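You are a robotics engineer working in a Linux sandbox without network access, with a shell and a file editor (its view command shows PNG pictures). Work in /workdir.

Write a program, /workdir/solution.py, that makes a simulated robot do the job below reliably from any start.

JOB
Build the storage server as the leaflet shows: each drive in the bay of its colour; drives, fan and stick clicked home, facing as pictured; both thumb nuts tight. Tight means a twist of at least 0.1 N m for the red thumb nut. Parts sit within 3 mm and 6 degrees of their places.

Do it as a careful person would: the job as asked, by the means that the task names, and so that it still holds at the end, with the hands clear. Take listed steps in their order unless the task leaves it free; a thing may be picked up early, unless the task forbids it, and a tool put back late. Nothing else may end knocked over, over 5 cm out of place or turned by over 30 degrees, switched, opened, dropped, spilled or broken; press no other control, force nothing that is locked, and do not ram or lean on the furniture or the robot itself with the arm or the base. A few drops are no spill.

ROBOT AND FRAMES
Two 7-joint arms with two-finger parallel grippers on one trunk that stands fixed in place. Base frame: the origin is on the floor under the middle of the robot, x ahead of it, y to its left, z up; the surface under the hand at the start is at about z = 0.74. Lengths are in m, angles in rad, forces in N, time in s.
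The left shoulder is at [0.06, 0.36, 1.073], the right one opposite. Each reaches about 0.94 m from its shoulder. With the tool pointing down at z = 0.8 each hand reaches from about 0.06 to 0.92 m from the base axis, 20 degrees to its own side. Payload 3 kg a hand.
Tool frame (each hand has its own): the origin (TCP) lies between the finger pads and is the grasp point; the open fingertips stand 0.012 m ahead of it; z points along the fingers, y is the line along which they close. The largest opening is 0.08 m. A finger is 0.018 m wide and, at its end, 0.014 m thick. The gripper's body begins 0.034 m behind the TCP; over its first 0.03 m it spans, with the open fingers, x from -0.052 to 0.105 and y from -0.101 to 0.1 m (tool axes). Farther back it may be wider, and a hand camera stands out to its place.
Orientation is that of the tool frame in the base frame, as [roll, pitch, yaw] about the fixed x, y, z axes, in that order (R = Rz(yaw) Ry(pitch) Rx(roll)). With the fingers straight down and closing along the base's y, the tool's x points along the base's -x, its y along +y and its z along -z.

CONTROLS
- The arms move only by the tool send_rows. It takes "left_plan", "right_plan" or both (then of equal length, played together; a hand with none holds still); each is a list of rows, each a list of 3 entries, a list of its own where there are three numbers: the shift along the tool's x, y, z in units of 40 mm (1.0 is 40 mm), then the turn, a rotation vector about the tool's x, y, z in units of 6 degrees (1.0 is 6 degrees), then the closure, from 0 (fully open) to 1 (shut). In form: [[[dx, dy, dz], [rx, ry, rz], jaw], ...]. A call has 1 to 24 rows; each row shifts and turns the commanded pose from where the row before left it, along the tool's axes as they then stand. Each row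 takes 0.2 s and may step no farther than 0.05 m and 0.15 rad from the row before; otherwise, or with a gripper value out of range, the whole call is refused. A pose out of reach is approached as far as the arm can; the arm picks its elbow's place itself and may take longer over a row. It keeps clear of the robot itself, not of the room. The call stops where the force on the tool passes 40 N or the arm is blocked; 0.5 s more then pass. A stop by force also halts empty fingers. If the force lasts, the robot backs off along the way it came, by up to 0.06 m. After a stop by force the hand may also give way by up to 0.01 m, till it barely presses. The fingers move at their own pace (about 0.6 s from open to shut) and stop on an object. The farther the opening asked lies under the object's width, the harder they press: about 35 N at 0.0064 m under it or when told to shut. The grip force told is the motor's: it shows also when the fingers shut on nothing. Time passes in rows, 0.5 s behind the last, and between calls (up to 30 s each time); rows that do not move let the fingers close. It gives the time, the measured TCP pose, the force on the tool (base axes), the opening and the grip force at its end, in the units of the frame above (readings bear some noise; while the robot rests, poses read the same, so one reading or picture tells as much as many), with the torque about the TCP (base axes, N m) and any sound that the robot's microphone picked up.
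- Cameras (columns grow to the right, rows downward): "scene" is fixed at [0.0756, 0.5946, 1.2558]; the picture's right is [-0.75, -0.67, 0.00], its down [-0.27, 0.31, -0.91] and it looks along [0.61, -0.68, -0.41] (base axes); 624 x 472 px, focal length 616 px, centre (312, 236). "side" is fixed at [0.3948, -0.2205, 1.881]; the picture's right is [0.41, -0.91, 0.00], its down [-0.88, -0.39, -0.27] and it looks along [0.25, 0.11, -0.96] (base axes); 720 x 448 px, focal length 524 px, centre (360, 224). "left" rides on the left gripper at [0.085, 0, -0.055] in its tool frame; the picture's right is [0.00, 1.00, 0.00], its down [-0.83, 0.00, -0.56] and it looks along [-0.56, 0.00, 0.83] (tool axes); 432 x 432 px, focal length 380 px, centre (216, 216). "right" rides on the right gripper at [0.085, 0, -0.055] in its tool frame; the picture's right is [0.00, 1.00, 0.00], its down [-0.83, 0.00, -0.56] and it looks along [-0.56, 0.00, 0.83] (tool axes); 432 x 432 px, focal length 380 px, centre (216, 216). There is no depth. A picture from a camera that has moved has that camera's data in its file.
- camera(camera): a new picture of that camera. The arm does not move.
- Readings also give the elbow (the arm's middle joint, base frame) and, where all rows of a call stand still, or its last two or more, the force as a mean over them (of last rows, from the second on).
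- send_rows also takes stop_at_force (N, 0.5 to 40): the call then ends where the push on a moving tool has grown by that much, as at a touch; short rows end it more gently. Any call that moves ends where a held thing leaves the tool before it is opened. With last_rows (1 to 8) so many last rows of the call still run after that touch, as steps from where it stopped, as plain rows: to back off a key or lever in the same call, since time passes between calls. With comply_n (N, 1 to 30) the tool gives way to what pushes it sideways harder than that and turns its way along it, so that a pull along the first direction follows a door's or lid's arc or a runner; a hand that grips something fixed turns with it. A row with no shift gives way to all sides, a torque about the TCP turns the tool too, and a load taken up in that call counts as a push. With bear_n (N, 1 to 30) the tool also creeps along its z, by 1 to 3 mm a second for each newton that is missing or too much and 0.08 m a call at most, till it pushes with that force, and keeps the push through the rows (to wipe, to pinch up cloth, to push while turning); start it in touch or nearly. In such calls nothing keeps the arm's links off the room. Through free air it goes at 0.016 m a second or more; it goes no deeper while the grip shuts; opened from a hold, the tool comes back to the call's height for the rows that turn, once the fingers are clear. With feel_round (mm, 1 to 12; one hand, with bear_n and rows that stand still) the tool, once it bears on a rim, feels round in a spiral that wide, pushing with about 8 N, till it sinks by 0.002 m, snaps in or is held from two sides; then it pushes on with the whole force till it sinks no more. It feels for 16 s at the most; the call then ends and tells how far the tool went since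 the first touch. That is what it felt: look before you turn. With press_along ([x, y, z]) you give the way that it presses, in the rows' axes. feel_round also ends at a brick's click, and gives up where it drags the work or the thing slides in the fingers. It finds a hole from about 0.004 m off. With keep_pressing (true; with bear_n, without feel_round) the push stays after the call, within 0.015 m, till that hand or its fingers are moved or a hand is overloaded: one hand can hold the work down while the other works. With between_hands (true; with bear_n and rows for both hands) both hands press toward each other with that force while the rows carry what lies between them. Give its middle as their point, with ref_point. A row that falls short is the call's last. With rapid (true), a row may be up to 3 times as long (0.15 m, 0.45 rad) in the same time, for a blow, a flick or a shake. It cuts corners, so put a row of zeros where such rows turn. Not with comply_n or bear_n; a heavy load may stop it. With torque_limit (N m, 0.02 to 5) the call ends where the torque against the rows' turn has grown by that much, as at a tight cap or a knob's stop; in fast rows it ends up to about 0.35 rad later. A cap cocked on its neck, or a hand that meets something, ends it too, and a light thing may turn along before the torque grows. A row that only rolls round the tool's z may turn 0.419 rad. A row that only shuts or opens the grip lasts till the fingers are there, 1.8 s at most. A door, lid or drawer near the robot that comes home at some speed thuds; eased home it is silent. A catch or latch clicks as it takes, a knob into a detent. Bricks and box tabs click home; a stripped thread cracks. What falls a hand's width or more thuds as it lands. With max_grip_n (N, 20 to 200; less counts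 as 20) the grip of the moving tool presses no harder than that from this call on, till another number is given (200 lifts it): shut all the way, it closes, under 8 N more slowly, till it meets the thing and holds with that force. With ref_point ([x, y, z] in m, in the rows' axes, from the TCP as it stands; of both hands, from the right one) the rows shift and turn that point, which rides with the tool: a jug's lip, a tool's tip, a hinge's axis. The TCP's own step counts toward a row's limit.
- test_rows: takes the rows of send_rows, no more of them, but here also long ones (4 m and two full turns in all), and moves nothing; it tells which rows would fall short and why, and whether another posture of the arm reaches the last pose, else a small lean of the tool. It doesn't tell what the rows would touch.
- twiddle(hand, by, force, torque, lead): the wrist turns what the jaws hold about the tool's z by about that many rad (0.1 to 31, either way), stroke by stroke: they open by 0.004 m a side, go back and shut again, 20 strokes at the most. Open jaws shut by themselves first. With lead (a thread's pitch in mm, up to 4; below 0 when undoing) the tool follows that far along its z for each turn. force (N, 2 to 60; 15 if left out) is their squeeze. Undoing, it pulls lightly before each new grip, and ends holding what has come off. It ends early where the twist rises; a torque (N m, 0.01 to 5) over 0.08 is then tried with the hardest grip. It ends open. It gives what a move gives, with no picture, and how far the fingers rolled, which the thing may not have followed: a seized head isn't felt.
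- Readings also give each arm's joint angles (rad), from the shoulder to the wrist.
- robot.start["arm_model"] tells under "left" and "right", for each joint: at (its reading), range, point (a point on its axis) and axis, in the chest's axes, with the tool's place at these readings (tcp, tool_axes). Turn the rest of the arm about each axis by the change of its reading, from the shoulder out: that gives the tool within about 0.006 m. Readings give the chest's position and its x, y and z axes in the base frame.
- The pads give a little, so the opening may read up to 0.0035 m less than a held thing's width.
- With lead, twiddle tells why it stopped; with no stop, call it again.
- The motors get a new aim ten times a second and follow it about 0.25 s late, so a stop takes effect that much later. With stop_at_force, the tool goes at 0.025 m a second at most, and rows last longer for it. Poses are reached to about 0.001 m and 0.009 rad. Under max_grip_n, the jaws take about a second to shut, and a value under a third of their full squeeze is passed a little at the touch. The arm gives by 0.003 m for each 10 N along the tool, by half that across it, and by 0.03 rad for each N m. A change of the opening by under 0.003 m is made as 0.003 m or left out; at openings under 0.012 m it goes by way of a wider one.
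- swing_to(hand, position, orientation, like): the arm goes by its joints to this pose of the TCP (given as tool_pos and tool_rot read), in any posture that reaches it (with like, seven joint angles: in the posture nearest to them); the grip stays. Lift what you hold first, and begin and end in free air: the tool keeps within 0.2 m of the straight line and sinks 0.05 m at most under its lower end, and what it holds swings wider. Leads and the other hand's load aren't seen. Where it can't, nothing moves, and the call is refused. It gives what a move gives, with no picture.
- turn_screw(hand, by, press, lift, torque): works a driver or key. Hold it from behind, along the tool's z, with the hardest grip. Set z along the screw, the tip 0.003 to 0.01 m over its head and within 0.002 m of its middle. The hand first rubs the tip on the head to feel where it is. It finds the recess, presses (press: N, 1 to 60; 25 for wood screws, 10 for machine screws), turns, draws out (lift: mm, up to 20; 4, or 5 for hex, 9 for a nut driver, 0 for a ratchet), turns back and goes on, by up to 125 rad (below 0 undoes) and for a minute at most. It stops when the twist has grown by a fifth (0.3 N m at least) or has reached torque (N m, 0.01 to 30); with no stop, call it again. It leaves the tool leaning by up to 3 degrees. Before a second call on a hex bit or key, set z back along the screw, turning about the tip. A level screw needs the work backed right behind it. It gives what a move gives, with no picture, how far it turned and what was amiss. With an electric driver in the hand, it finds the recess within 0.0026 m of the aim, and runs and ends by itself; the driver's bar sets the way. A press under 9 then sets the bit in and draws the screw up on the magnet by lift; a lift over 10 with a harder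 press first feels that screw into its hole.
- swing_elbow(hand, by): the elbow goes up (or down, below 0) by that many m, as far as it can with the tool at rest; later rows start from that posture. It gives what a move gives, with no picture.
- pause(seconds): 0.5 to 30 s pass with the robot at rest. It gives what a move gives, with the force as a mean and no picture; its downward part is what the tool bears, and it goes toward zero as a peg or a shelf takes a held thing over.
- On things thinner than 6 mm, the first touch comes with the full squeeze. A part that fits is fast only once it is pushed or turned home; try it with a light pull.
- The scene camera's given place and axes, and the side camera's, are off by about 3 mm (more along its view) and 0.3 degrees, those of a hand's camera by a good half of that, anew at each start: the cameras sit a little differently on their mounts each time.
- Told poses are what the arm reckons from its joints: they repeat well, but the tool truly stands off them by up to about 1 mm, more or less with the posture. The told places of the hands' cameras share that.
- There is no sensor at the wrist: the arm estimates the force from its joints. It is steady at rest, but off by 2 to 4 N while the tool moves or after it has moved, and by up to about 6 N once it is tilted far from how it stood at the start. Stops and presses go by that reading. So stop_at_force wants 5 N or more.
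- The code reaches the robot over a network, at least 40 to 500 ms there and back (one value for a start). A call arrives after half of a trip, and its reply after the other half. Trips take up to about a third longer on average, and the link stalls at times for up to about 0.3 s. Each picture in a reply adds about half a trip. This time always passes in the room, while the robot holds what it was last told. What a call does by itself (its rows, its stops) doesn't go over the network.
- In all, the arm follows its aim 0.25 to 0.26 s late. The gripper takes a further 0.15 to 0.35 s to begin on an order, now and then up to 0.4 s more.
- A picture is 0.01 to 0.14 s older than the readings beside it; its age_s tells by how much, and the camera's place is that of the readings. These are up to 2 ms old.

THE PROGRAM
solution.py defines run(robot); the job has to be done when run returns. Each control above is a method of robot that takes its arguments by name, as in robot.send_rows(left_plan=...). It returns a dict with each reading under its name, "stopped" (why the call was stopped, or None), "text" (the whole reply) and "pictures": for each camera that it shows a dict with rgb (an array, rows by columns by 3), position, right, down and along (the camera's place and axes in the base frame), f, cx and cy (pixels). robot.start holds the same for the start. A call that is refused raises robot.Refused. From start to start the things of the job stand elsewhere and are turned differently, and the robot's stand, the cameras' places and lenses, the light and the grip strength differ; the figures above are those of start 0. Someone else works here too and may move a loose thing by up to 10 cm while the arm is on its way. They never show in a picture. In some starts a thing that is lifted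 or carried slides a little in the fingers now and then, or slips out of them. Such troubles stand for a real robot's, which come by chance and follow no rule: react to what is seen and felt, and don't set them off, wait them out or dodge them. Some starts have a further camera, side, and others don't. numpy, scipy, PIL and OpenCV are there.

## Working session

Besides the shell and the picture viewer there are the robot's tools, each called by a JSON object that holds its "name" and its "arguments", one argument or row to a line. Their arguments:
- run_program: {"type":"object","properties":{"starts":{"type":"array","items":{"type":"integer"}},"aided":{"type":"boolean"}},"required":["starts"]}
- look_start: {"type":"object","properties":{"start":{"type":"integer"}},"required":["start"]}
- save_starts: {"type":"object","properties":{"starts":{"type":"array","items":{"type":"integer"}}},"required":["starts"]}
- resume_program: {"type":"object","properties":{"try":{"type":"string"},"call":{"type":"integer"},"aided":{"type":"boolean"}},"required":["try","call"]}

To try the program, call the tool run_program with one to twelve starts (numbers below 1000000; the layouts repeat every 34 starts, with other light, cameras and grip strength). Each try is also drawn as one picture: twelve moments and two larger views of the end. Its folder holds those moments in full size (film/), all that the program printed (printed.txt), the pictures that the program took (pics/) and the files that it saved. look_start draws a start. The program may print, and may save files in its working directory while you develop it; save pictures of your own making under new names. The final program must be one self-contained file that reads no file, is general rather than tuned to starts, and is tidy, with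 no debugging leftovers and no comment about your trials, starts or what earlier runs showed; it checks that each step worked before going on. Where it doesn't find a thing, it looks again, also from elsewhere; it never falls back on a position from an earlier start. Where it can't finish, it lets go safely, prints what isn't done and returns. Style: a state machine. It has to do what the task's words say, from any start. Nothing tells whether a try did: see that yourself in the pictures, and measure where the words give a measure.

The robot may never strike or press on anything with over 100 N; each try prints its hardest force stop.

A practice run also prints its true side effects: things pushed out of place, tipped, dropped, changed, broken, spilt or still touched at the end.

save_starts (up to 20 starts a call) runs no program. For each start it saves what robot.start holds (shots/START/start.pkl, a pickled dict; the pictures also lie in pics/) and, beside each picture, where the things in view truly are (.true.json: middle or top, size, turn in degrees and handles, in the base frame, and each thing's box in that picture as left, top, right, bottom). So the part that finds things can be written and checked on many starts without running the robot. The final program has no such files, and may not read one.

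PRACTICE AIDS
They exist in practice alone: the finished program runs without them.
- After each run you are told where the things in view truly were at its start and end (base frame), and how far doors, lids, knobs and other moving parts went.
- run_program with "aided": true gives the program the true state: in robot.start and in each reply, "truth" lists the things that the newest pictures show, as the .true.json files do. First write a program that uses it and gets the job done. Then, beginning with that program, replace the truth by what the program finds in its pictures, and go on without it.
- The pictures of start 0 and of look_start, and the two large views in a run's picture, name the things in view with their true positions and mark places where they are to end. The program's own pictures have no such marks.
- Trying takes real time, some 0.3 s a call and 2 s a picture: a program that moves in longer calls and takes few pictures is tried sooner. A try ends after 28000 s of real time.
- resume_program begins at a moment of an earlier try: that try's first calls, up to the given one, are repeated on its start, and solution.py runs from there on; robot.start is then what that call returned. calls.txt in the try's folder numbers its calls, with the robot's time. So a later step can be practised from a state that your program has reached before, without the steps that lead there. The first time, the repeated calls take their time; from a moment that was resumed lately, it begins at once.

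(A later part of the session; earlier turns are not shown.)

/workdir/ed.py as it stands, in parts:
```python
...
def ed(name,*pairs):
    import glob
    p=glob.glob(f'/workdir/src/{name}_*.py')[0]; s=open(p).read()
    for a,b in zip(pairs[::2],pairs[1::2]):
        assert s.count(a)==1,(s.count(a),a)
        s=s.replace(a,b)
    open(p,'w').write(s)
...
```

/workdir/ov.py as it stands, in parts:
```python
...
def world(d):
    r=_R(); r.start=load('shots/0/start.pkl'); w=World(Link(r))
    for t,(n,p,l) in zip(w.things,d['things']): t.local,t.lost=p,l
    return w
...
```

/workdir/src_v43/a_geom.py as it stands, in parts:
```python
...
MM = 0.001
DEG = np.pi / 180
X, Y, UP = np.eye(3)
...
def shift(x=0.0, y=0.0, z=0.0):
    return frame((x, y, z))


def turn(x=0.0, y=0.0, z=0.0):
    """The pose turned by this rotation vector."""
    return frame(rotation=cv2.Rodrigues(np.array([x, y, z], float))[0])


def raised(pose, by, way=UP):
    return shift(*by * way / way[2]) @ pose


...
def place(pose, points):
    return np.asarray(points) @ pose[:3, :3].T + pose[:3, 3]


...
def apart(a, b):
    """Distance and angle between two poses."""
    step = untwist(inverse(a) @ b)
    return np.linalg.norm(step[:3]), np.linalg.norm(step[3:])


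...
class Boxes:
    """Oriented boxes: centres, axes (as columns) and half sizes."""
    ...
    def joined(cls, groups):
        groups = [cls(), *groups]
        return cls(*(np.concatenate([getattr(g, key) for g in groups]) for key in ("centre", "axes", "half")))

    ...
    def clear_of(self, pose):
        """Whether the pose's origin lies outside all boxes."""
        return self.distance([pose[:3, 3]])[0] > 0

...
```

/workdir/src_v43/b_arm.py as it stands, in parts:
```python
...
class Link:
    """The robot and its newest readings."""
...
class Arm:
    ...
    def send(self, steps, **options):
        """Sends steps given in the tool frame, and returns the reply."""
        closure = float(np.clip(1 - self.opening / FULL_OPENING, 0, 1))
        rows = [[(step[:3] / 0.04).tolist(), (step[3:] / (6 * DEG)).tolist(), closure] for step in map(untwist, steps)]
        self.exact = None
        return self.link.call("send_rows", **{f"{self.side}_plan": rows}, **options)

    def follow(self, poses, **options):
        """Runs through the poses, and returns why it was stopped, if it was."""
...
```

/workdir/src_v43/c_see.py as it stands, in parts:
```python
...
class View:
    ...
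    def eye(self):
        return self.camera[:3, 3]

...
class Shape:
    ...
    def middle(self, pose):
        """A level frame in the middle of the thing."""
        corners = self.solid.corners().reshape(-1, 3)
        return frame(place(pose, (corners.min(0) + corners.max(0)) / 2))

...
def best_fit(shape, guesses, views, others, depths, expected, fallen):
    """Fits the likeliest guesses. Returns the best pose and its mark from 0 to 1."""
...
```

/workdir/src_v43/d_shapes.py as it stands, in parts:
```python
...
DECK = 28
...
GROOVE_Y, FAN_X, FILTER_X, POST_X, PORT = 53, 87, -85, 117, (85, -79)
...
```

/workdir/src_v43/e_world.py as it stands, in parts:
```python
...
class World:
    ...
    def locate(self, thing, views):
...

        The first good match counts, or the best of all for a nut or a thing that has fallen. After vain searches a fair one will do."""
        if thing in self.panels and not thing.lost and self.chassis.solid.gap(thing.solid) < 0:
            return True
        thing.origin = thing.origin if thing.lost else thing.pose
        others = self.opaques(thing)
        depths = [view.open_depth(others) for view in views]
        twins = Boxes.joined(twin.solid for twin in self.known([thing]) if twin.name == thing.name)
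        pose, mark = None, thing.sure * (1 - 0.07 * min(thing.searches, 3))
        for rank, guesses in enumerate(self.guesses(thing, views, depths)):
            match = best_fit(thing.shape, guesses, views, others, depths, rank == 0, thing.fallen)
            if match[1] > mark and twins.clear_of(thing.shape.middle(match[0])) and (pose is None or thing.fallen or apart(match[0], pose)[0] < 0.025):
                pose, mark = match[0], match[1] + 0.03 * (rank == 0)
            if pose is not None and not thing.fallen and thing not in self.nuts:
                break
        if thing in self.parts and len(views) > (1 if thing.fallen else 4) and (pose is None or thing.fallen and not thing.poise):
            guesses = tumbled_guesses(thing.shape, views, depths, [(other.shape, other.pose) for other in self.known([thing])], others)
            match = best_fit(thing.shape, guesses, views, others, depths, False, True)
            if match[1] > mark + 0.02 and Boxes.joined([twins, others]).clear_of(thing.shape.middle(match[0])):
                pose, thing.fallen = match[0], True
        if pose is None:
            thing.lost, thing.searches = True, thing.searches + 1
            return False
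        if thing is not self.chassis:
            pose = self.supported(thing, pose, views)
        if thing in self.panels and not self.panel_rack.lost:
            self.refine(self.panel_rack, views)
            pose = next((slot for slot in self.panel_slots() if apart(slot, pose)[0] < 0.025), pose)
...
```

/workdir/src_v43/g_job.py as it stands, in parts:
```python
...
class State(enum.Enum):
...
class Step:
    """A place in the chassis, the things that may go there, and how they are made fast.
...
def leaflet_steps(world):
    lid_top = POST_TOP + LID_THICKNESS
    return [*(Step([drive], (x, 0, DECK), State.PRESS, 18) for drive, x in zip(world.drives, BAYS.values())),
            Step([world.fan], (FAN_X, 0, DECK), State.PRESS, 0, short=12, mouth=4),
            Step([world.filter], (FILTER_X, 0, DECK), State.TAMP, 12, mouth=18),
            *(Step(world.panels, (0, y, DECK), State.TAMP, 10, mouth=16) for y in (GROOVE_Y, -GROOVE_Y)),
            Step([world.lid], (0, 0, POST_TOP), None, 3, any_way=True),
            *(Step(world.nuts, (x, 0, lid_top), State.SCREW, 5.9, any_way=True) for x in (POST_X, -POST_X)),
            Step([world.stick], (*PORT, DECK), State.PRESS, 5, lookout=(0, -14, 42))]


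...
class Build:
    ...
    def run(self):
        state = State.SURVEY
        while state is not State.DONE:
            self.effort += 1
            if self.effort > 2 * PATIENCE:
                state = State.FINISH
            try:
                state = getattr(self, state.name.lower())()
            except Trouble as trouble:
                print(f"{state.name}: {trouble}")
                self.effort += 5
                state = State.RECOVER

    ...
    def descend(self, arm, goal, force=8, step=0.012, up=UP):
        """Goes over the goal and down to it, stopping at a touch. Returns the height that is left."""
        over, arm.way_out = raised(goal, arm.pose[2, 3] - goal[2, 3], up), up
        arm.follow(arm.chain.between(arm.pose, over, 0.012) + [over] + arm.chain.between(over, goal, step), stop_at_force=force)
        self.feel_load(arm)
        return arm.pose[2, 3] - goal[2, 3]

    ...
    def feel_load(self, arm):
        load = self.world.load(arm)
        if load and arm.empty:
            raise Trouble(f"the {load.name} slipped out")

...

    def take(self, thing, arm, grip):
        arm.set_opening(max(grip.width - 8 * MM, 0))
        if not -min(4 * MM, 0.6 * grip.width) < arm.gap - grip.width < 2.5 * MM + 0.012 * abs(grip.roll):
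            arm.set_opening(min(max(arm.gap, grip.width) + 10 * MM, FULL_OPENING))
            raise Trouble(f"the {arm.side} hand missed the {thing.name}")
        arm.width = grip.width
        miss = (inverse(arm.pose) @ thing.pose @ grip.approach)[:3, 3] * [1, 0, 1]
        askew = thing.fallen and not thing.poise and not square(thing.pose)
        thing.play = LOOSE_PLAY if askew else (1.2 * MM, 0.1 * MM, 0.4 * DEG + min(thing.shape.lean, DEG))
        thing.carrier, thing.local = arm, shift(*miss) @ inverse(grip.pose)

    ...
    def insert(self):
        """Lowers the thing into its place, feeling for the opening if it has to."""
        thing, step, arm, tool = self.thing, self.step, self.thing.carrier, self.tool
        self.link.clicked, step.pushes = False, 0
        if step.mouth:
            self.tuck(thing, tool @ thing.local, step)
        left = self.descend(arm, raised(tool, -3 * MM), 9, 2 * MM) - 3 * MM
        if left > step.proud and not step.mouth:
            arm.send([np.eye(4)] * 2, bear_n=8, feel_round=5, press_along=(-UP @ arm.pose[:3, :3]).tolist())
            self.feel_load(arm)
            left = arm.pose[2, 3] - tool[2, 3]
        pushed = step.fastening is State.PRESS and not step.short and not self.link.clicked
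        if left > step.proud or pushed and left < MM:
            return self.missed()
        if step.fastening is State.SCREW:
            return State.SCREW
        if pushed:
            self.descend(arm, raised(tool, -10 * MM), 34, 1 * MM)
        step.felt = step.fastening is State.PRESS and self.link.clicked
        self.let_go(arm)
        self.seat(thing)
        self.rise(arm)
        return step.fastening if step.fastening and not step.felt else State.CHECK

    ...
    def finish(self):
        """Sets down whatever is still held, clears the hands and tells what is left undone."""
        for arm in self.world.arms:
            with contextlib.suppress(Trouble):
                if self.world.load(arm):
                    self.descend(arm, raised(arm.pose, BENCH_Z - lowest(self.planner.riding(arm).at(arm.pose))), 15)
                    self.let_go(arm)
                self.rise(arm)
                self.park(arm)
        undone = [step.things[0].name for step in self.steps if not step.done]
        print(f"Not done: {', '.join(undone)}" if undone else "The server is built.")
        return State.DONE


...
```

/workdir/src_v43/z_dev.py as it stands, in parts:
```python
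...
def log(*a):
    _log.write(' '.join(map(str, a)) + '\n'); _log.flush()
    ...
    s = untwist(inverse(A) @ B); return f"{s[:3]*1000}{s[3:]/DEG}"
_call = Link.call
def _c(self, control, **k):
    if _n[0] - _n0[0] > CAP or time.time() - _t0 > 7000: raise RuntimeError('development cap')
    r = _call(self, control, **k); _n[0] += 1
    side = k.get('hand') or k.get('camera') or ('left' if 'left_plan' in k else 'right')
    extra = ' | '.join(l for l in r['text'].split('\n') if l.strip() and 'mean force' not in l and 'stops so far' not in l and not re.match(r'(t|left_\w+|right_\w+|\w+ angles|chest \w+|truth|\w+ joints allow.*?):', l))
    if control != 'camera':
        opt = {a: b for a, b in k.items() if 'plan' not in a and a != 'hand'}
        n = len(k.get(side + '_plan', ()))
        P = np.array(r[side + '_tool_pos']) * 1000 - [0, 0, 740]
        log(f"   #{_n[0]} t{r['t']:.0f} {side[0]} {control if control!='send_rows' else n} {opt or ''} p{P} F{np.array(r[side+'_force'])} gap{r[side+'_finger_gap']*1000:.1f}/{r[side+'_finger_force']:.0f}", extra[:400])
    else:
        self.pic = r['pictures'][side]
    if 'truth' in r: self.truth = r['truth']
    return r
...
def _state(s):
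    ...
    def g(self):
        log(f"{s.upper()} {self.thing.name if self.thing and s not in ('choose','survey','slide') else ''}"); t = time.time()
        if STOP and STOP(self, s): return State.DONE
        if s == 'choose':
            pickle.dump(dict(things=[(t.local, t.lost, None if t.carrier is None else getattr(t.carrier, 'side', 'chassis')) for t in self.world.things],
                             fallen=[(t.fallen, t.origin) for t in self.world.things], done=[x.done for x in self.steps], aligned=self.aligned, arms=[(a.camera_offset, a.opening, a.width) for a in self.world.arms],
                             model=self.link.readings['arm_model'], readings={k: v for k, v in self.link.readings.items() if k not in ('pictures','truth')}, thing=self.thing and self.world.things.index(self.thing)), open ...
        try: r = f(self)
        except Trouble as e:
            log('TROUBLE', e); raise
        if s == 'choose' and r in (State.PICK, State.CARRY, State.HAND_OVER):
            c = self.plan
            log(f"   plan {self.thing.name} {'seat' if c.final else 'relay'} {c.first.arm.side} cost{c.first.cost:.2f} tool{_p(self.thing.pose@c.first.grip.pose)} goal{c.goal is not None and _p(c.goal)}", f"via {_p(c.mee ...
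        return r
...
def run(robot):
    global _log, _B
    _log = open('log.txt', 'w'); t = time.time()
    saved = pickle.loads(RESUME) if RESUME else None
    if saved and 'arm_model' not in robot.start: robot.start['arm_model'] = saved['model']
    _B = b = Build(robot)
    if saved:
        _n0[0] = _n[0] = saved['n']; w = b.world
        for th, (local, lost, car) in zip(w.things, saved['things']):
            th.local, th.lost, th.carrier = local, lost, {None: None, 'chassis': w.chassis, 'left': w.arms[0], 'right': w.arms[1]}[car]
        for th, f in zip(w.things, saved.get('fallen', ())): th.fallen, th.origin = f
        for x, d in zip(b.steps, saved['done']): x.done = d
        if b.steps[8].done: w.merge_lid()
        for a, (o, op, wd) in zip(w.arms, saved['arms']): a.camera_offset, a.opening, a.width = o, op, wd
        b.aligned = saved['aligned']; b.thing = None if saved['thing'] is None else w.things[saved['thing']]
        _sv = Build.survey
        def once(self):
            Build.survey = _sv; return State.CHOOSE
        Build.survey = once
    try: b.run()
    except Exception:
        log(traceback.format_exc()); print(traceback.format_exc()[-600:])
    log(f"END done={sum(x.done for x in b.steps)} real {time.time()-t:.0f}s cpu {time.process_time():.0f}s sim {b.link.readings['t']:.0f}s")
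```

```bash
cd /workdir && cat src/f_plan.py
```

```text
# ---------------------------------------------------------------- planning

SAFE_Z = BENCH_Z + 0.175
LIFT = 12 * MM
Hold = namedtuple("Hold", "cost arm grip")
Route = namedtuple("Route", "cost poses")
Carry = namedtuple("Carry", "cost first second meeting goal final", defaults=[False])


def above(pose, boxes, height=SAFE_Z):
    """The pose, lifted until the boxes that ride with it are above this height."""
    return raised(pose, max(height - lowest(boxes.at(pose)), 0))


def joining(arm, corners):
    """Poses that lead the arm from corner to corner."""
    return [pose for a, b in zip(corners, corners[1:]) if max(apart(a, b)) > 1e-4 for pose in arm.chain.between(a, b, 0.03)]


def held(thing):
    """The hold that a hand has on the thing."""
    return Hold(0.0, thing.carrier, Grip(inverse(thing.local), thing.carrier.width))


def cheapest(choices):
    return sorted(choices, key=lambda choice: choice.cost)


def grid(xs, ys):
    return np.stack([*np.meshgrid(xs, ys, indexing="ij"), np.zeros((len(xs), len(ys)))], -1)


def relief(boxes, points, side):
    """The heights of the boxes' tops (side 1) or undersides (side -1) over a grid on the floor."""
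    eye = points.mean((0, 1)) + 200 * side * UP
    return eye[2] * (1 - boxes.hit(eye, points.reshape(-1, 3) - eye)).reshape(points.shape[:2])


def cheapest_walk(points, tolls, first, last):
    """The cheapest walk from cell to cell through a stack of grids, as its cost and the points on it."""
    steps = np.array([step for step in itertools.product((0, 1), (-1, 0, 1), (-1, 0, 1)) if any(step)])
    shape, points, tolls = tolls.shape, points.reshape(tolls.size, -1), tolls.ravel()
    neighbours = np.argwhere(np.ones(shape))[:, None] + steps
    inside = ((neighbours >= 0) & (neighbours < shape)).all(2)
    i, j = np.nonzero(inside)[0], np.ravel_multi_index(neighbours[inside].T, shape)
    lengths = np.linalg.norm(points[i] - points[j], axis=1) + 0.1 * MM
    first, last = (np.ravel_multi_index(cell, shape) for cell in (first, last))
    costs, before = dijkstra(csr_matrix((lengths * (tolls[i] + tolls[j]), (i, j))), indices=first, return_predecessors=True)
    walk = [last]
    while walk[-1] != first:
        walk.append(before[walk[-1]])
    return costs[last], points[walk[::-1]]


class Planner:
    """Chooses hands, grips, places and paths that are in reach and touch nothing."""

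    def __init__(self, world):
        self.world = world
        self.meetings = {}

    def riding(self, arm):
        """Boxes round the hand and its load, in the tool frame."""
        load = self.world.load(arm)
        return Boxes.joined([arm.hand(), *([load.shape.solid.at(load.local)] if load else [])])

    def room(self, arm, poses):
        """The least gap that the arm leaves on its way through these poses; below 0 if it can't go there."""
        joints, strain = arm.chain.solve(poses)
        if not np.isfinite(strain).all():
            return -1.0
        world, riding = self.world, self.riding(arm)
        obstacles = Boxes.joined([world.solids(world.load(arm)), world.other(arm).body()])
        return min(Boxes.joined([riding.at(pose), links]).gap(obstacles) for pose, links in zip(poses, arm.chain.links(joints)))

    def route(self, arm, goal):
        """Poses that lead to the goal over the tops of the things, if there is a way."""
        riding, routes = self.riding(arm), []
        for height, pull in ((0, 0), (0.04, 0), (0.04, 0.08), (0.12, 0.08), (0.12, 0.2)):
            ends = [above(end, riding, SAFE_Z + height) for end in (arm.pose, goal)]
            ends = [shift(*pull * unit((arm.chain.points[0] - end[:3, 3]) * [1, 1, 0])) @ end for end in ends]
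            poses = joining(arm, [arm.pose, *ends, goal]) or [goal]
            routes.append((self.room(arm, poses), poses))
            if routes[-1][0] > 15 * MM:
                break
        gap, poses = max(routes, key=lambda route: route[0])
        return poses if gap > 3 * MM else None

    def clearances(self, thing, hold, xs, ys, turns):
        """For each way that the tool is turned, the heights over a grid at which the hand and the thing, even if it slid, clear all else."""
        offsets, load = np.arange(-50, 51) * 5 * MM, thing.shape.solid.at(inverse(hold.grip.pose))
        load = load.grown(0.06 * np.linalg.norm(load.corners(), axis=2).max() - 2 * MM)
        wide = grid(*(np.arange(axis[0] + offsets[0], axis[-1] + offsets[-1] + MM, 5 * MM) for axis in (xs, ys)))
        tops = np.maximum(relief(self.world.solids(thing).grown(4 * MM), wide, 1), BENCH_Z)
        windows = np.lib.stride_tricks.sliding_window_view(tops, (len(offsets),) * 2)[::2, ::2]
        for pose in turns:
            sunk = load.at(raised(pose, -0.15 * np.ptp(load.at(pose).corners()[..., 2])))
            wrist = Boxes(place(pose, WRIST), np.eye(3), [0.11, 0.11, 0.05])
            riding = Boxes.joined([hold.arm.hand(hold.grip.width).at(pose), wrist, load.at(pose), sunk])
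            undersides = relief(riding.grown(7 * MM), grid(offsets, offsets), -1)
            yield (windows[..., undersides < 0.2] - undersides[undersides < 0.2]).max(2)

    def low_route(self, thing, hold, start, goal):
        """The way from over the start to over the goal on which a fall would do the least harm: low, in reach and far from the bench's edge."""
        chain, scale = hold.arm.chain, np.repeat([1, 0.12], 3)
        a, b = chain.span(start, goal)
        turns = np.linspace(a, b, int(chain.turning(start, goal) / 0.3) + 2) * (scale < 1)
        away = np.rint((a - b)[:2] / 0.01).astype(int)
        corner = np.minimum(away, 0) - 15
        xs, ys = (b[k] + 0.01 * (corner[k] + np.arange(abs(away[k]) + 31)) for k in (0, 1))
        cells = grid(xs, ys)
        points = np.concatenate([cells, 0 * cells], 2) + turns[:, None, None]
        heights = np.array(list(self.clearances(thing, hold, xs, ys, map(chain.merge, np.linspace(turns[0], turns[-1], 2 * len(turns) - 1)))))
        points[..., 2] = maximum_filter1d(heights, 3, axis=0)[::2]
        ends = (0, *away - corner), (len(turns) - 1, *-corner)
        for layer, i, j in ends:
            points[layer, i, j, 2] = points[layer, i - 1:i + 2, j - 1:j + 2, 2].min()
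        falls = points[..., 2] - points[..., 2].min() + 0.02
        scatter = 0.01 + 0.3 * thing.shape.solid.half.max() + 0.25 * falls
        to_edge = place(inverse(self.world.bench.pose), cells)[..., 1]
        to_limit = 0.84 - np.linalg.norm((cells - chain.points[0])[..., :2], axis=2)
        tolls = 1.5 * falls + np.exp(-np.maximum(to_edge, 0) / scatter) + np.exp(-to_limit / 0.03)
        cost, walk = cheapest_walk(points * scale, tolls, *ends)
        walk[0, :2], walk[-1, 2] = a[:2], max(walk[-1, 2], b[2])
        walk = np.r_[walk, walk[-1:]]
        heights = np.minimum(np.maximum.accumulate(np.r_[a[2], walk[:, 2]])[1:], np.maximum.accumulate(np.r_[b[2], walk[::-1, 2]])[:0:-1])
        walk = np.repeat(walk, 2, axis=0)[1:-1]
        walk[:, 2] = np.repeat(np.maximum(heights[1:], heights[:-1]), 2)
        lengths = np.r_[0, np.cumsum(np.linalg.norm(np.diff(walk, axis=0), axis=1))]
        marks = np.linspace(0, lengths[-1], int(lengths[-1] / 0.012) + 2)
        rows = np.transpose([np.interp(marks, lengths, column) for column in walk.T]) / scale
        return Route(cost, [chain.merge(row) for row in rows])

    def holds(self, thing, pose, holds, keep_out=Boxes(), gone=()):
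        """Those holds that work on the thing at this pose, coming from above, with their costs added."""
        obstacles, usable = Boxes.joined([self.world.solids(thing, *gone), keep_out]), []
        for arm in self.world.arms:
            own = [hold for hold in holds if hold.arm is arm and (pose @ hold.grip.approach)[2, 2] < -0.6]
            if not own:
                continue
            tools, ups = [pose @ hold.grip.approach for hold in own], [hold.grip.way_out(pose) for hold in own]
            over = SAFE_Z - lowest(thing.shape.solid.at(pose))
            joints, strains = arm.chain.solve(tools + [raised(tool, over, up) for tool, up in zip(tools, ups)])
            wrists = arm.chain.wrist_gaps(joints[:len(own)], obstacles)
            for hold, tool, up, wrist, strain in zip(own, tools, ups, wrists, strains.reshape(2, -1).max(0) + 4 * np.exp(-wrists / 0.012)):
                if np.isfinite(strain) and wrist > 0:
                    hand = arm.hand(hold.grip.release).at(tool)
                    gap = Boxes.joined(hand.at(shift(*out * up)) for out in (0, 0.02, 0.045, 0.07, 0.1, 0.13)).gap(obstacles)
                    if gap > (-1.5 if thing.fallen else 0.5) * MM:
                        usable.append(hold._replace(cost=hold.cost + strain + np.exp(-gap / (4 * MM)) + 3 * max(-tool[2, 0], 0)))
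        return cheapest(usable)

    def every_hold(self, grips):
        return [Hold(grip.cost, arm, grip) for arm in self.world.arms for grip in grips]

    def grasps(self, thing, pose=None, keep_out=Boxes()):
        """The holds by which the thing can be taken where it is, or at this pose."""
        return self.holds(thing, thing.pose if pose is None else pose, self.every_hold(thing.grips + thing.rescues * thing.fallen), keep_out)

    def meeting(self, thing, giver, taker):
        """A pose of the thing in the air at which one hand can take it from the other, if there is one."""
        a, b = giver.grip.pose, taker.grip.pose
        if not -0.9 < a[:3, 2] @ b[:3, 2] < 0.7:
            return None
        taking = Boxes.joined(taker.arm.hand(taker.grip.width + 12 * MM).at(b @ shift(z=-back)) for back in (0, 0.03, 0.06))
        if taking.gap(giver.arm.hand(giver.grip.release).at(a)) < 4 * MM:
            return None
        down, across = unit(a[:3, 2] + b[:3, 2]), unit(a[:3, 2] - b[:3, 2]) * giver.arm.chain.sign
        level = frame(rotation=[np.cross(down, across), across, -down]) @ shift(*-(a[:3, 3] + b[:3, 3]) / 2)
        poses = [shift(x, 0, SAFE_Z + 0.13) @ turn(z=yaw * DEG) @ turn(y=pitch * DEG) @ level
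                 for x in (0.5, 0.59, 0.68) for yaw in (0, 25, -25) for pitch in (0, -20, 20)]
        (joints_a, strain_a), (joints_b, strain_b) = (hold.arm.chain.solve([pose @ hold.grip.pose for pose in poses]) for hold in (giver, taker))
        strain = strain_a + strain_b + 4 * np.maximum(0.6 - np.minimum(joints_a, joints_b)[:, 5], 0)
        best = np.argmin(strain + 10 * (strain > 1.5) - 3 * np.array(poses)[:, 0, 3])
        if strain[best] < 1.5:
            if giver.arm.chain.links(joints_a[[best]])[0].gap(taker.arm.chain.links(joints_b[[best]])[0]) > 0.03:
                return poses[best]
        return None

    def ends(self, thing, goals, holds, step=None):
        """Those holds that work at one of the goals, each with its goal. To tuck a thing in, the elbow needs some bend to spare."""
        holds = [hold for hold in holds if not hold.grip.snug and not hold.grip.roll and (not step or step.fits(hold.grip))]
        return [(hold, goal) for goal in goals for hold in self.holds(thing, goal, holds)
                if not (step and step.mouth) or hold.arm.chain.solve([goal @ hold.grip.pose])[0][0, 3] > 1.1]

    def handover(self, thing, givers, ends):
        """The cheapest carry from one of the givers to one of the ends by way of the other hand."""
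        pairs = [Carry(giver.cost + taker.cost + 1, giver, taker, None, goal)
                 for giver in givers for taker, goal in ends if giver.arm is not taker.arm]
        for carry in cheapest(pairs):
            key = carry.first.arm, carry.first.grip, carry.second.grip
            if key not in self.meetings:
                self.meetings[key] = self.meeting(thing, carry.first, carry.second)
            if self.meetings[key] is not None:
                return carry._replace(meeting=self.meetings[key])
        return None

    def direct(self, thing, starts, goals, step=None):
        """The cheapest carry from one of these holds to one of the goals in the same grip."""
        aligned = {Grip(start.grip.pose, start.grip.width): start for start in starts}
        ends = self.ends(thing, goals, [start._replace(grip=grip) for grip, start in aligned.items()], step)
        carries = [Carry(hold.cost + 0.3 * hold.arm.chain.turning(thing.pose @ hold.grip.pose, goal @ hold.grip.pose),
                         aligned[hold.grip], None, None, goal) for hold, goal in ends]
        return next(iter(cheapest(carries)), None)

    def carry(self, thing, starts, goals, step, keep_out):
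        """The best way to a goal, or else to a free place on the bench from which the thing can go on. None if there is none."""
        every = self.every_hold(thing.grips)
        if all(start.grip.snug for start in starts):
            return self.unwedging(thing, starts, every)
        starts = [start for start in starts if not start.grip.snug]
        ends = self.ends(thing, goals, every, step)

        def finish(holds):
            return self.direct(thing, holds, goals, step) or self.handover(thing, holds, ends)

        carry = goals and finish(starts)
        if carry:
            return carry._replace(final=True)
        if thing in self.world.nuts:
            upright = any(start.grip.pose[2, 2] < -0.75 for start in starts) or thing.pose[2, 2] > 0.9
            return (self.parking if upright else self.righting)(thing, starts, keep_out)
        stances = [[thing.upright], [thing.upright @ spin for spin in thing.alike if spin[2, 2] < 0.5]] if thing.stands else []
        if thing.fallen:
            stances.append([rest @ spin for rest in thing.rests if rest[2, 2] < 0.5 for spin in thing.alike[:2]])
        for rests, passed in itertools.product(stances, (False, True)):
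            carries = []
            for spot in itertools.islice(self.free_spots(thing, keep_out), 24):
                for yaw, rest in itertools.product(FACING + np.arange(4) * np.pi / 2, rests):
                    pose = shift(*spot[:2]) @ turn(z=yaw) @ rest
                    there = self.handover(thing, starts, self.ends(thing, [pose], every)) if passed else self.direct(thing, starts, [pose])
                    onward = there and self.grasps(thing, pose, keep_out.grown(0.02))
                    onward = onward and (finish(onward) if goals else onward[0])
                    if onward:
                        carries.append(there._replace(cost=there.cost + onward.cost))
                if len(carries) > 5:
                    break
            if carries:
                return cheapest(carries)[0]
        return self.righting(thing, starts, keep_out) if thing.poise and thing.fallen else None

    def parking(self, nut, starts, keep_out):
        """Carries a nut, low if it can, to a place from which it can be taken straight up when its turn comes."""
        starts = [start for start in starts if start.grip.pose[2, 2] < -0.6][:6]
        straight, carries = [hold for hold in self.every_hold(nut.grips) if hold.grip.straight], []
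        for spot in itertools.islice(self.free_spots(nut, keep_out), 30):
            pose = shift(*spot[:2]) @ nut.upright
            onward = self.holds(nut, pose, straight, keep_out.grown(0.02), self.world.before_nuts)
            carry = onward and self.direct(nut, starts, [pose @ spin for spin in ANY_TURN[::2]])
            if carry:
                route = self.low_route(nut, carry.first, *(raised(end @ carry.first.grip.pose, LIFT) for end in (nut.pose, carry.goal)))
                unreachable = not np.isfinite(carry.first.arm.chain.solve(route.poses)[1]).all()
                carries.append(carry._replace(cost=carry.cost + onward[0].cost + 25 * route.cost + 20 * unreachable))
            if len(carries) > 5:
                break
        return next(iter(cheapest(carries)), None)

    def righting(self, thing, starts, keep_out):
        """Sets a thing down in a free place, with the hand leaning so that it tips the best way, or else the least."""
        trials = [(start, turn(y=tilt * DEG) @ DOWN @ inverse(start.grip.pose)) for start in starts for tilt in (-27, -15, 0, 15, 27, 45, 51)]
        poise = thing.poise or (lambda pose: np.abs(pose[2, :3]).max())
        spots = list(itertools.islice(self.free_spots(thing, keep_out), 5))
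        for start, pose in sorted(trials, key=lambda trial: 0.01 * trial[0].cost - poise(trial[1]))[:40]:
            hand = start.arm.hand(start.grip.release).at(pose @ start.grip.pose)
            pose = shift(*-thing.shape.middle(pose)[:2, 3], BENCH_Z - min(lowest(thing.shape.solid.at(pose)), lowest(hand) - MM)) @ pose
            for spot in spots:
                carry = self.direct(thing, [start], [shift(*spot[:2]) @ turn(z=yaw * DEG) @ pose for yaw in range(0, 360, 30)])
                if carry:
                    return carry
        return None

    def unwedging(self, thing, starts, holds):
        """A snug grip can't let go by itself: the other hand takes the thing out of it with a deep grip, best from its top."""
        deep = [hold._replace(cost=hold.cost + hold.grip.pose[2, 2]) for hold in holds
                if not hold.grip.snug and not thing.shape.solid.clear_of(hold.grip.pose)]
        return self.handover(thing, starts, [(hold, None) for hold in deep])

    def haul(self, thing, workable):
        """A hold with the shut fingertips on the thing's top, and a free shift: the shortest to where it can be taken, else the most promising."""
        world, solid = self.world, thing.solid
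        if not thing.fallen and thing not in (world.fan, world.lid, *world.nuts):
            return None
        x, y = thing.shape.middle(thing.pose)[:2, 3]
        top = inverse(thing.pose) @ shift(x, y, relief(solid, grid([x], [y]), 1).item())
        tips = [Grip(top @ turn(z=yaw * DEG) @ turn(y=tilt * DEG) @ shift(-9 * MM * np.sign(tilt), 0, FINGERTIP) @ DOWN, 0, abs(tilt) / 40,
                     along_fingers=True)
                for yaw in range(0, 360, 20) for tilt in (-24, -12, 0, 12, 22, 32, 42, 50)]
        tips = self.holds(thing, thing.pose, self.every_hold(tips))
        obstacles, solid = world.solids(thing, world.bench), solid.at(shift(z=0 if square(thing.pose) else 0.012))
        taller, options = solid.at(shift(z=0.01)), []
        for distance, angle in itertools.product(np.arange(0.04, 0.25, 0.04), np.arange(0, 360, 30) * DEG) if tips else ():
            way = distance * np.array([np.cos(angle), np.sin(angle), 0])
            goal = shift(*way) @ thing.pose
            swept = Boxes.joined(solid.at(shift(*way * part)) for part in np.linspace(0.2, 1, 9))
            edge = place(inverse(world.bench.pose), solid.at(shift(*way)).corners())
            on_bench = edge[..., 1].min() > 0 and np.abs(edge[..., 0]).max() < BENCH_HALF_WIDTH * MM
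            if on_bench and swept.gap(obstacles) > min(solid.gap(obstacles) - 2 * MM, 8 * MM):
                holds = self.holds(thing, goal, self.holds(thing, shift(*way / 2) @ thing.pose, tips))
                if holds and workable(self.grasps(thing, goal)):
                    return holds[0], way
                room = min(taller.at(shift(*way)).gap(obstacles), 0.05) - max(goal[0, 3] - 0.72, 0)
                options += [(room - 0.05 * distance, hold, way) for hold in holds[:1]]
        return max(options, key=lambda option: option[0])[1:] if options and thing.fallen else None

    def stranded(self, server):
        """The loose nuts that no hand could well reach past the finished server."""
        return [nut for nut in self.world.nuts if nut.carrier is None
                and not self.holds(nut, nut.pose, self.every_hold(nut.grips), server.grown(0.02), self.world.before_nuts)]

    def free_spots(self, thing, keep_out):
        """Places on the bench with room round them, the near and roomy ones first."""
        world = self.world
        rests = thing.rests if thing.fallen else [thing.upright]
        radius = max(np.linalg.norm(thing.shape.solid.at(rest).corners()[..., :2], axis=2).max() for rest in rests)
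        margin = min(radius, 0.03)
        width = BENCH_HALF_WIDTH * MM - radius - 0.03
        grid = itertools.product(np.arange(-width, width, 0.02), np.arange(radius + margin, 0.36, 0.02), [2 * MM])
        spots = place(world.bench.pose, list(grid))
        room = Boxes.joined([world.solids(thing, world.bench), keep_out.grown(0.02)]).distance(spots) - radius
        spots, room = spots[room > margin / 2], room[room > margin / 2]
        way = np.linalg.norm(spots - thing.pose[:3, 3], axis=1)
        far = np.maximum(spots[:, 0] - 0.72, 0)
        cramped = far + np.maximum(0.1 - place(inverse(world.bench.pose), spots)[:, 1], 0) + np.maximum(0.06 - keep_out.distance(spots) / 2, 0)
        spots = spots[np.argsort(way - 4 * np.minimum(room, 2 * margin) + 2 * far + 8 * thing.fallen * cramped)]
        while len(spots):
            yield spots[0]
            spots = spots[np.linalg.norm(spots - spots[0], axis=1) > 0.06]

    def stand(self):
        """Where the chassis is worked on: facing the robot, at the bench's near edge, midway between the racks."""
        world = self.world
        ends = np.sort([[pick(place(inverse(world.bench.pose), rack.solid.corners())[..., 0]) for pick in (np.min, np.max)]
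                        for rack in (world.rack, world.panel_rack)], axis=None)
        return world.bench.pose @ shift(ends[1:3].mean(), 0.105)

    def slide_paths(self):
        """Ways to slide the chassis to its stand, as poses."""
        start, stand = self.world.chassis.pose, self.stand()
        a, b = np.r_[start[:2, 3], heading(start)], np.r_[stand[:2, 3], 0]
        short = wrapped(heading(stand) - a[2])
        for angle in [short] + [short - np.sign(short) * 2 * np.pi] * int(abs(short) > 2.5):
            b[2] = a[2] + angle
            spots = [a[:2]] + [b[:2] + (x, y) for x in (0, 0.03, 0.06, 0.09) for y in (0, -0.015, 0.015)]
            for corners in [[a, b]] + [[a, np.r_[spot, a[2]], np.r_[spot, b[2]], b] for spot in spots]:
                steps = [step for p, q in zip(corners, corners[1:])
                         for step in np.linspace(p, q, int(np.linalg.norm((q - p) * [1, 1, 0.15]) / 0.008) + 2)[1:]]
                yield [start] + [shift(x, y, start[2, 3]) @ turn(z=yaw) for x, y, yaw in steps]

    def slide_path(self):
        """The way with the least in it: its poses, the loose things to move aside, and the room it sweeps."""
        world, ways = self.world, []
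        for poses in self.slide_paths():
            swept = Boxes.joined(CHASSIS_BASE.at(pose) for pose in poses)
            blockers, cost = [], 0.002 * len(poses)
            for thing in world.known([world.bench, world.chassis]):
                gap = swept.gap(thing.solid)
                crowded = thing in (world.fan, *world.nuts) and CHASSIS_BASE.at(poses[-1]).gap(thing.solid) < 0.025
                if thing.carrier is None and (crowded or gap < min(8 * MM, CHASSIS_BASE.at(poses[0]).gap(thing.solid) - 2 * MM)):
                    blockers.append(thing)
                    cost += 1 if thing in world.nuts else 3 if thing in (world.fan, world.lid) else 100
                cost += 0.2 * np.exp(-max(gap, 0) / 0.01)
            ways.append((cost, poses, blockers, swept))
        cost, *way = min(ways, key=lambda way: way[0])
        if cost > 100:
            raise Trouble("the chassis has no free way to its stand")
        return way

    def slide_hold(self, poses):
        """The hold that takes the chassis farthest along its way, and the poses that far."""
        chassis, tries = self.world.chassis, []
        obstacles = self.world.solids(chassis)
        for hold in self.holds(chassis, poses[0], self.every_hold(chassis.grips)):
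            chain, hand = hold.arm.chain, hold.arm.hand(FULL_OPENING)
            tools = [pose @ hold.grip.pose for pose in poses]
            strain = chain.solve(tools)[1]
            strain[1:][np.abs(np.diff([chain.split(tool)[5] for tool in tools])) > 1] = np.inf
            count = len(list(itertools.takewhile(lambda k: strain[k] < 1.6 and hand.at(tools[k]).gap(obstacles) > 4 * MM, range(len(tools)))))
            if count > 1:
                tries.append((-min(count, 8) if hold.grip.width < 0.01 else -count, hold.cost + strain[:count].max(), hold))
        if not tries:
            raise Trouble("the chassis is out of reach")
        count, _, hold = min(tries, key=lambda entry: (entry[2].grip.width < 0.01, *entry[:2]))
        return hold, poses[:-count]

    def entry(self, thing, goal):
        """How far over the goal the thing is still clear of everything."""
        obstacles = self.world.solids(thing)
        lifts = np.arange(0, 0.18, 2 * MM)
        return next((lift for lift in lifts if thing.shape.solid.at(raised(goal, lift)).gap(obstacles) > 4 * MM), lifts[-1])
```

```bash
cd /workdir && cat > /tmp/e1.py <<'EOF'
from ed import *
ed('g','''Step([world.stick], (*PORT, DECK), State.PRESS, 5, lookout=(0, -14, 42))]''','''Step([world.stick], (*PORT, DECK), State.PRESS, 6, lookout=(0, -14, 42))]''',
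'''        left = self.descend(arm, raised(tool, -3 * MM), 9, 2 * MM) - 3 * MM
        if left > step.proud and not step.mouth:
            arm.send([np.eye(4)] * 2, bear_n=8, feel_round=5, press_along=(-UP @ arm.pose[:3, :3]).tolist())
            self.feel_load(arm)
            left = arm.pose[2, 3] - tool[2, 3]
        pushed''','''        self.descend(arm, raised(tool, -3 * MM), 9, 2 * MM)
        if thing is self.world.stick:
            tool = self.probe(arm, tool, step)
        elif arm.pose[2, 3] - tool[2, 3] > step.proud and not step.mouth:
            arm.send([np.eye(4)] * 2, bear_n=8, feel_round=5, press_along=(-UP @ arm.pose[:3, :3]).tolist())
            self.feel_load(arm)
        left = arm.pose[2, 3] - tool[2, 3]
        pushed''',
'''    def take(self, thing, arm, grip):''','''    def probe(self, arm, goal, step):
        """Tries for the opening at points round the goal, lifting in between, for rubbing would tip the thing. Returns the last aim."""
        aim = goal
        for angle in np.array([180, 0, 270, 90]) + 45 * (step.misses % 2):
            if arm.pose[2, 3] - goal[2, 3] > step.proud:
                aim = shift(*place(turn(z=angle * DEG), X * (1.7 + 0.4 * min(step.misses, 3)) * MM)) @ goal
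                arm.follow([raised(arm.pose, by * MM) for by in (2, 5)])
                self.descend(arm, raised(aim, -3 * MM), 9, 2 * MM)
        return aim

    def take(self, thing, arm, grip):''',
'''            except Trouble as trouble:
                print(f"{state.name}: {trouble}")''','''            except Exception as trouble:
                print(f"{state.name}: {trouble}")''',
'''with contextlib.suppress(Trouble):''','''with contextlib.suppress(Exception):''')
ed('e','''        pose, mark = None, thing.sure * (1 - 0.07 * min(thing.searches, 3))
        for rank, guesses in enumerate(self.guesses(thing, views, depths)):
            match = best_fit(thing.shape, guesses, views, others, depths, rank == 0, thing.fallen)
            if match[1] > mark and twins.clear_of(thing.shape.middle(match[0])) and (pose is None or thing.fallen or apart(match[0], pose)[0] < 0.025):
                pose, mark = match[0], match[1] + 0.03 * (rank == 0)
''','''        vain = min(thing.searches, 3)
        pose, mark = None, thing.sure * (1 - 0.07 * vain)
        for rank, guesses in enumerate(self.guesses(thing, views, depths)):
            found, merit = best_fit(thing.shape, guesses, views, others, depths, rank == 0, thing.fallen)
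            merit *= 1 + 0.12 * vain * (rank == 0 and not thing.lost)
            if merit > mark and twins.clear_of(thing.shape.middle(found)) and (pose is None or thing.fallen or apart(found, pose)[0] < 0.025):
                pose, mark = found, merit + 0.03 * (rank == 0)
''','''            match = best_fit(thing.shape, guesses, views, others, depths, False, True)
            if match[1] > mark + 0.02 and Boxes.joined([twins, others]).clear_of(thing.shape.middle(match[0])):
                pose, thing.fallen = match[0], True''','''            found, merit = best_fit(thing.shape, guesses, views, others, depths, False, True)
            if merit > mark + 0.02 and Boxes.joined([twins, others]).clear_of(thing.shape.middle(found)):
                pose, thing.fallen = found, True''')
ed('z',"raise RuntimeError('development cap')","raise _Cap('development cap')",
"_call = Link.call\n","class _Cap(BaseException): pass\n_call = Link.call\n",
"            log('TROUBLE', e); raise\n","            log('TROUBLE', e); raise\n        except Exception:\n            log('BUG', traceback.format_exc()); raise\n",
"    except Exception:\n        log(traceback.format_exc()); print","    except (Exception, _Cap):\n        log(traceback.format_exc()); print")
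EOF
cat ed.py; PYTHONPATH=$PYTHONPATH:. python /tmp/e1.py && cat mk.py && cat src/a_geom.py
```

```text
"""tiny exact-replace helper"""
def ed(name,*pairs):
    import glob
    p=glob.glob(f'/workdir/src/{name}_*.py')[0]; s=open(p).read()
    for a,b in zip(pairs[::2],pairs[1::2]):
        assert s.count(a)==1,(s.count(a),a)
        s=s.replace(a,b)
    open(p,'w').write(s)
def cut(name,start,end,new):
    import glob
    p=glob.glob(f'/workdir/src/{name}_*.py')[0]; s=open(p).read()
    assert s.count(start)==1,(s.count(start),start)
    i=s.index(start); j=s.index(end,i+len(start)) if end else len(s)
    open(p,'w').write(s[:i]+new+s[j:])
"""mk.py [final] [stop=EXPR] [resume=DIR:N] [hook=FILE]"""
import sys,glob,pickle
a=dict(x.split('=',1) if '=' in x else (x,1) for x in sys.argv[1:])
src=''.join(open(f).read() for f in sorted(glob.glob('/workdir/src/[a-y]_*.py')))
if 'final' not in a:
    src+=open('/workdir/src/z_dev.py').read()
    src+=f"STOP = {'lambda b, s: '+a['stop'] if 'stop' in a else None}\n"
    src+=f"CAP = {a.get('cap',800)}\n"
    r=None
    if 'resume' in a:
        d,n=a['resume'].split(':'); r=pickle.load(open(f'/workdir/runs/{d}/s{int(n):03d}.pkl','rb')); r['n']=int(n)
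        r=pickle.dumps(r)
    src+=f"RESUME = {r!r}\n"
    if 'hook' in a: src+=open(a['hook']).read()
compile(src,'s','exec'); open('/workdir/solution.py','w').write(src); print(len(src.split('\n')),'lines')
import contextlib
import enum
import itertools
from collections import namedtuple

import cv2
import numpy as np
from scipy.ndimage import maximum_filter1d
from scipy.sparse import csr_matrix
from scipy.sparse.csgraph import dijkstra
from scipy.spatial.transform import Rotation

MM = 0.001
DEG = np.pi / 180
X, Y, UP = np.eye(3)
BENCH_Z = 0.74
SIDES = ("left", "right")


# ---------------------------------------------------------------- geometry

def frame(position=(0, 0, 0), rotation=None):
    pose = np.eye(4)
    pose[:3, 3] = position
    if rotation is not None:
        pose[:3, :3] = rotation
    return pose


def shift(x=0.0, y=0.0, z=0.0):
    return frame((x, y, z))


def turn(x=0.0, y=0.0, z=0.0):
    """The pose turned by this rotation vector."""
    return frame(rotation=cv2.Rodrigues(np.array([x, y, z], float))[0])


def raised(pose, by, way=UP):
    return shift(*by * way / way[2]) @ pose


def inverse(pose):
    return frame(-pose[:3, :3].T @ pose[:3, 3], pose[:3, :3].T)


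def place(pose, points):
    return np.asarray(points) @ pose[:3, :3].T + pose[:3, 3]


def unit(vectors):
    return vectors / (np.linalg.norm(vectors, axis=-1, keepdims=True) + 1e-12)


def rotation_vector(pose):
    return Rotation.from_matrix(pose[:3, :3]).as_rotvec()


def twist(step):
    return shift(*step[:3]) @ turn(*step[3:])


def untwist(pose):
    return np.r_[pose[:3, 3], rotation_vector(pose)]


def apart(a, b):
    """Distance and angle between two poses."""
    step = untwist(inverse(a) @ b)
    return np.linalg.norm(step[:3]), np.linalg.norm(step[3:])


def heading(pose):
    return np.arctan2(pose[1, 0], pose[0, 0])


def square(pose):
    """Whether one of the pose's axes is upright."""
    return np.abs(pose[2, :3]).max() > np.cos(4 * DEG)


def wrapped(angle):
    return (angle + np.pi) % (2 * np.pi) - np.pi


class Boxes:
    """Oriented boxes: centres, axes (as columns) and half sizes."""

    def __init__(self, centre=(), axes=(), half=()):
        self.centre = np.reshape(centre, (-1, 3))
        self.axes = np.reshape(axes, (-1, 3, 3))
        self.half = np.reshape(half, (-1, 3))

    @classmethod
    def spanning(cls, spans):
        """Boxes from their x, y and z spans in mm."""
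        spans = np.reshape(spans, (-1, 3, 2)) * MM
        return cls(spans.mean(2), [np.eye(3)] * len(spans), np.ptp(spans, axis=2) / 2)

    @classmethod
    def joined(cls, groups):
        groups = [cls(), *groups]
        return cls(*(np.concatenate([getattr(g, key) for g in groups]) for key in ("centre", "axes", "half")))

    def at(self, pose):
        return Boxes(place(pose, self.centre), pose[:3, :3] @ self.axes, self.half)

    def part(self, index):
        return Boxes(self.centre[index], self.axes[index], self.half[index])

    def grown(self, by):
        return Boxes(self.centre, self.axes, np.maximum(self.half + by, 0.1 * MM))

    def corners(self):
        signs = np.array(list(itertools.product((-1, 1), repeat=3)))
        return self.centre[:, None] + np.einsum("bij,bkj->bki", self.axes, signs * self.half[:, None])

    def distance(self, points):
        """Distance from each point to the nearest box."""
        local = np.einsum("bji,pbj->pbi", self.axes, np.asarray(points)[:, None] - self.centre)
        return np.linalg.norm(np.maximum(np.abs(local) - self.half, 0), axis=2).min(1, initial=1.0)

    def clear_of(self, pose):
        """Whether the pose's origin lies outside all boxes."""
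        return self.distance([pose[:3, 3]])[0] > 0

    def hit(self, eye, rays):
        """After how many of its own lengths each ray from the eye meets a box."""
        start = np.float32(np.einsum("bji,bj->ib", self.axes, eye - self.centre))[..., None]
        slope = 1 / (np.float32(self.axes.transpose(2, 0, 1)) @ np.float32(rays.T) + 1e-12)
        middle, half = -start * slope, np.float32(self.half.T)[..., None] * np.abs(slope)
        enter, leave = (middle - half).max(0), (middle + half).min(0)
        return np.where((enter < leave) & (leave > 0), enter, np.inf).min(0, initial=np.inf)

    def gap(self, other):
        """A lower bound of the distance to other boxes, by separating axes; below 0 they overlap."""
        offset = other.centre[None] - self.centre[:, None]
        radii = np.linalg.norm(self.half, axis=1)[:, None] + np.linalg.norm(other.half, axis=1)
        i, j = np.nonzero(np.linalg.norm(offset, axis=2) - radii < 0.05)
        if not len(i):
            return 0.05
        a, b = self.axes[i].transpose(0, 2, 1), other.axes[j].transpose(0, 2, 1)
        crossed = np.cross(a[:, :, None], b[:, None]).reshape(-1, 9, 3)
        ways = unit(np.concatenate([a, b, crossed, offset[i, j, None]], axis=1))
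        reach = (np.abs(ways @ self.axes[i]) @ self.half[i, :, None]
                 + np.abs(ways @ other.axes[j]) @ other.half[j, :, None])
        gaps = (np.abs(ways @ offset[i, j, :, None]) - reach)[..., 0]
        gaps[np.linalg.norm(ways, axis=2) < 0.5] = -1
        return min(0.05, gaps.max(1).min())


def lowest(boxes):
    return boxes.corners()[..., 2].min()
```

```bash
cd /workdir && python mk.py cap=900
```

```text
2442 lines
```

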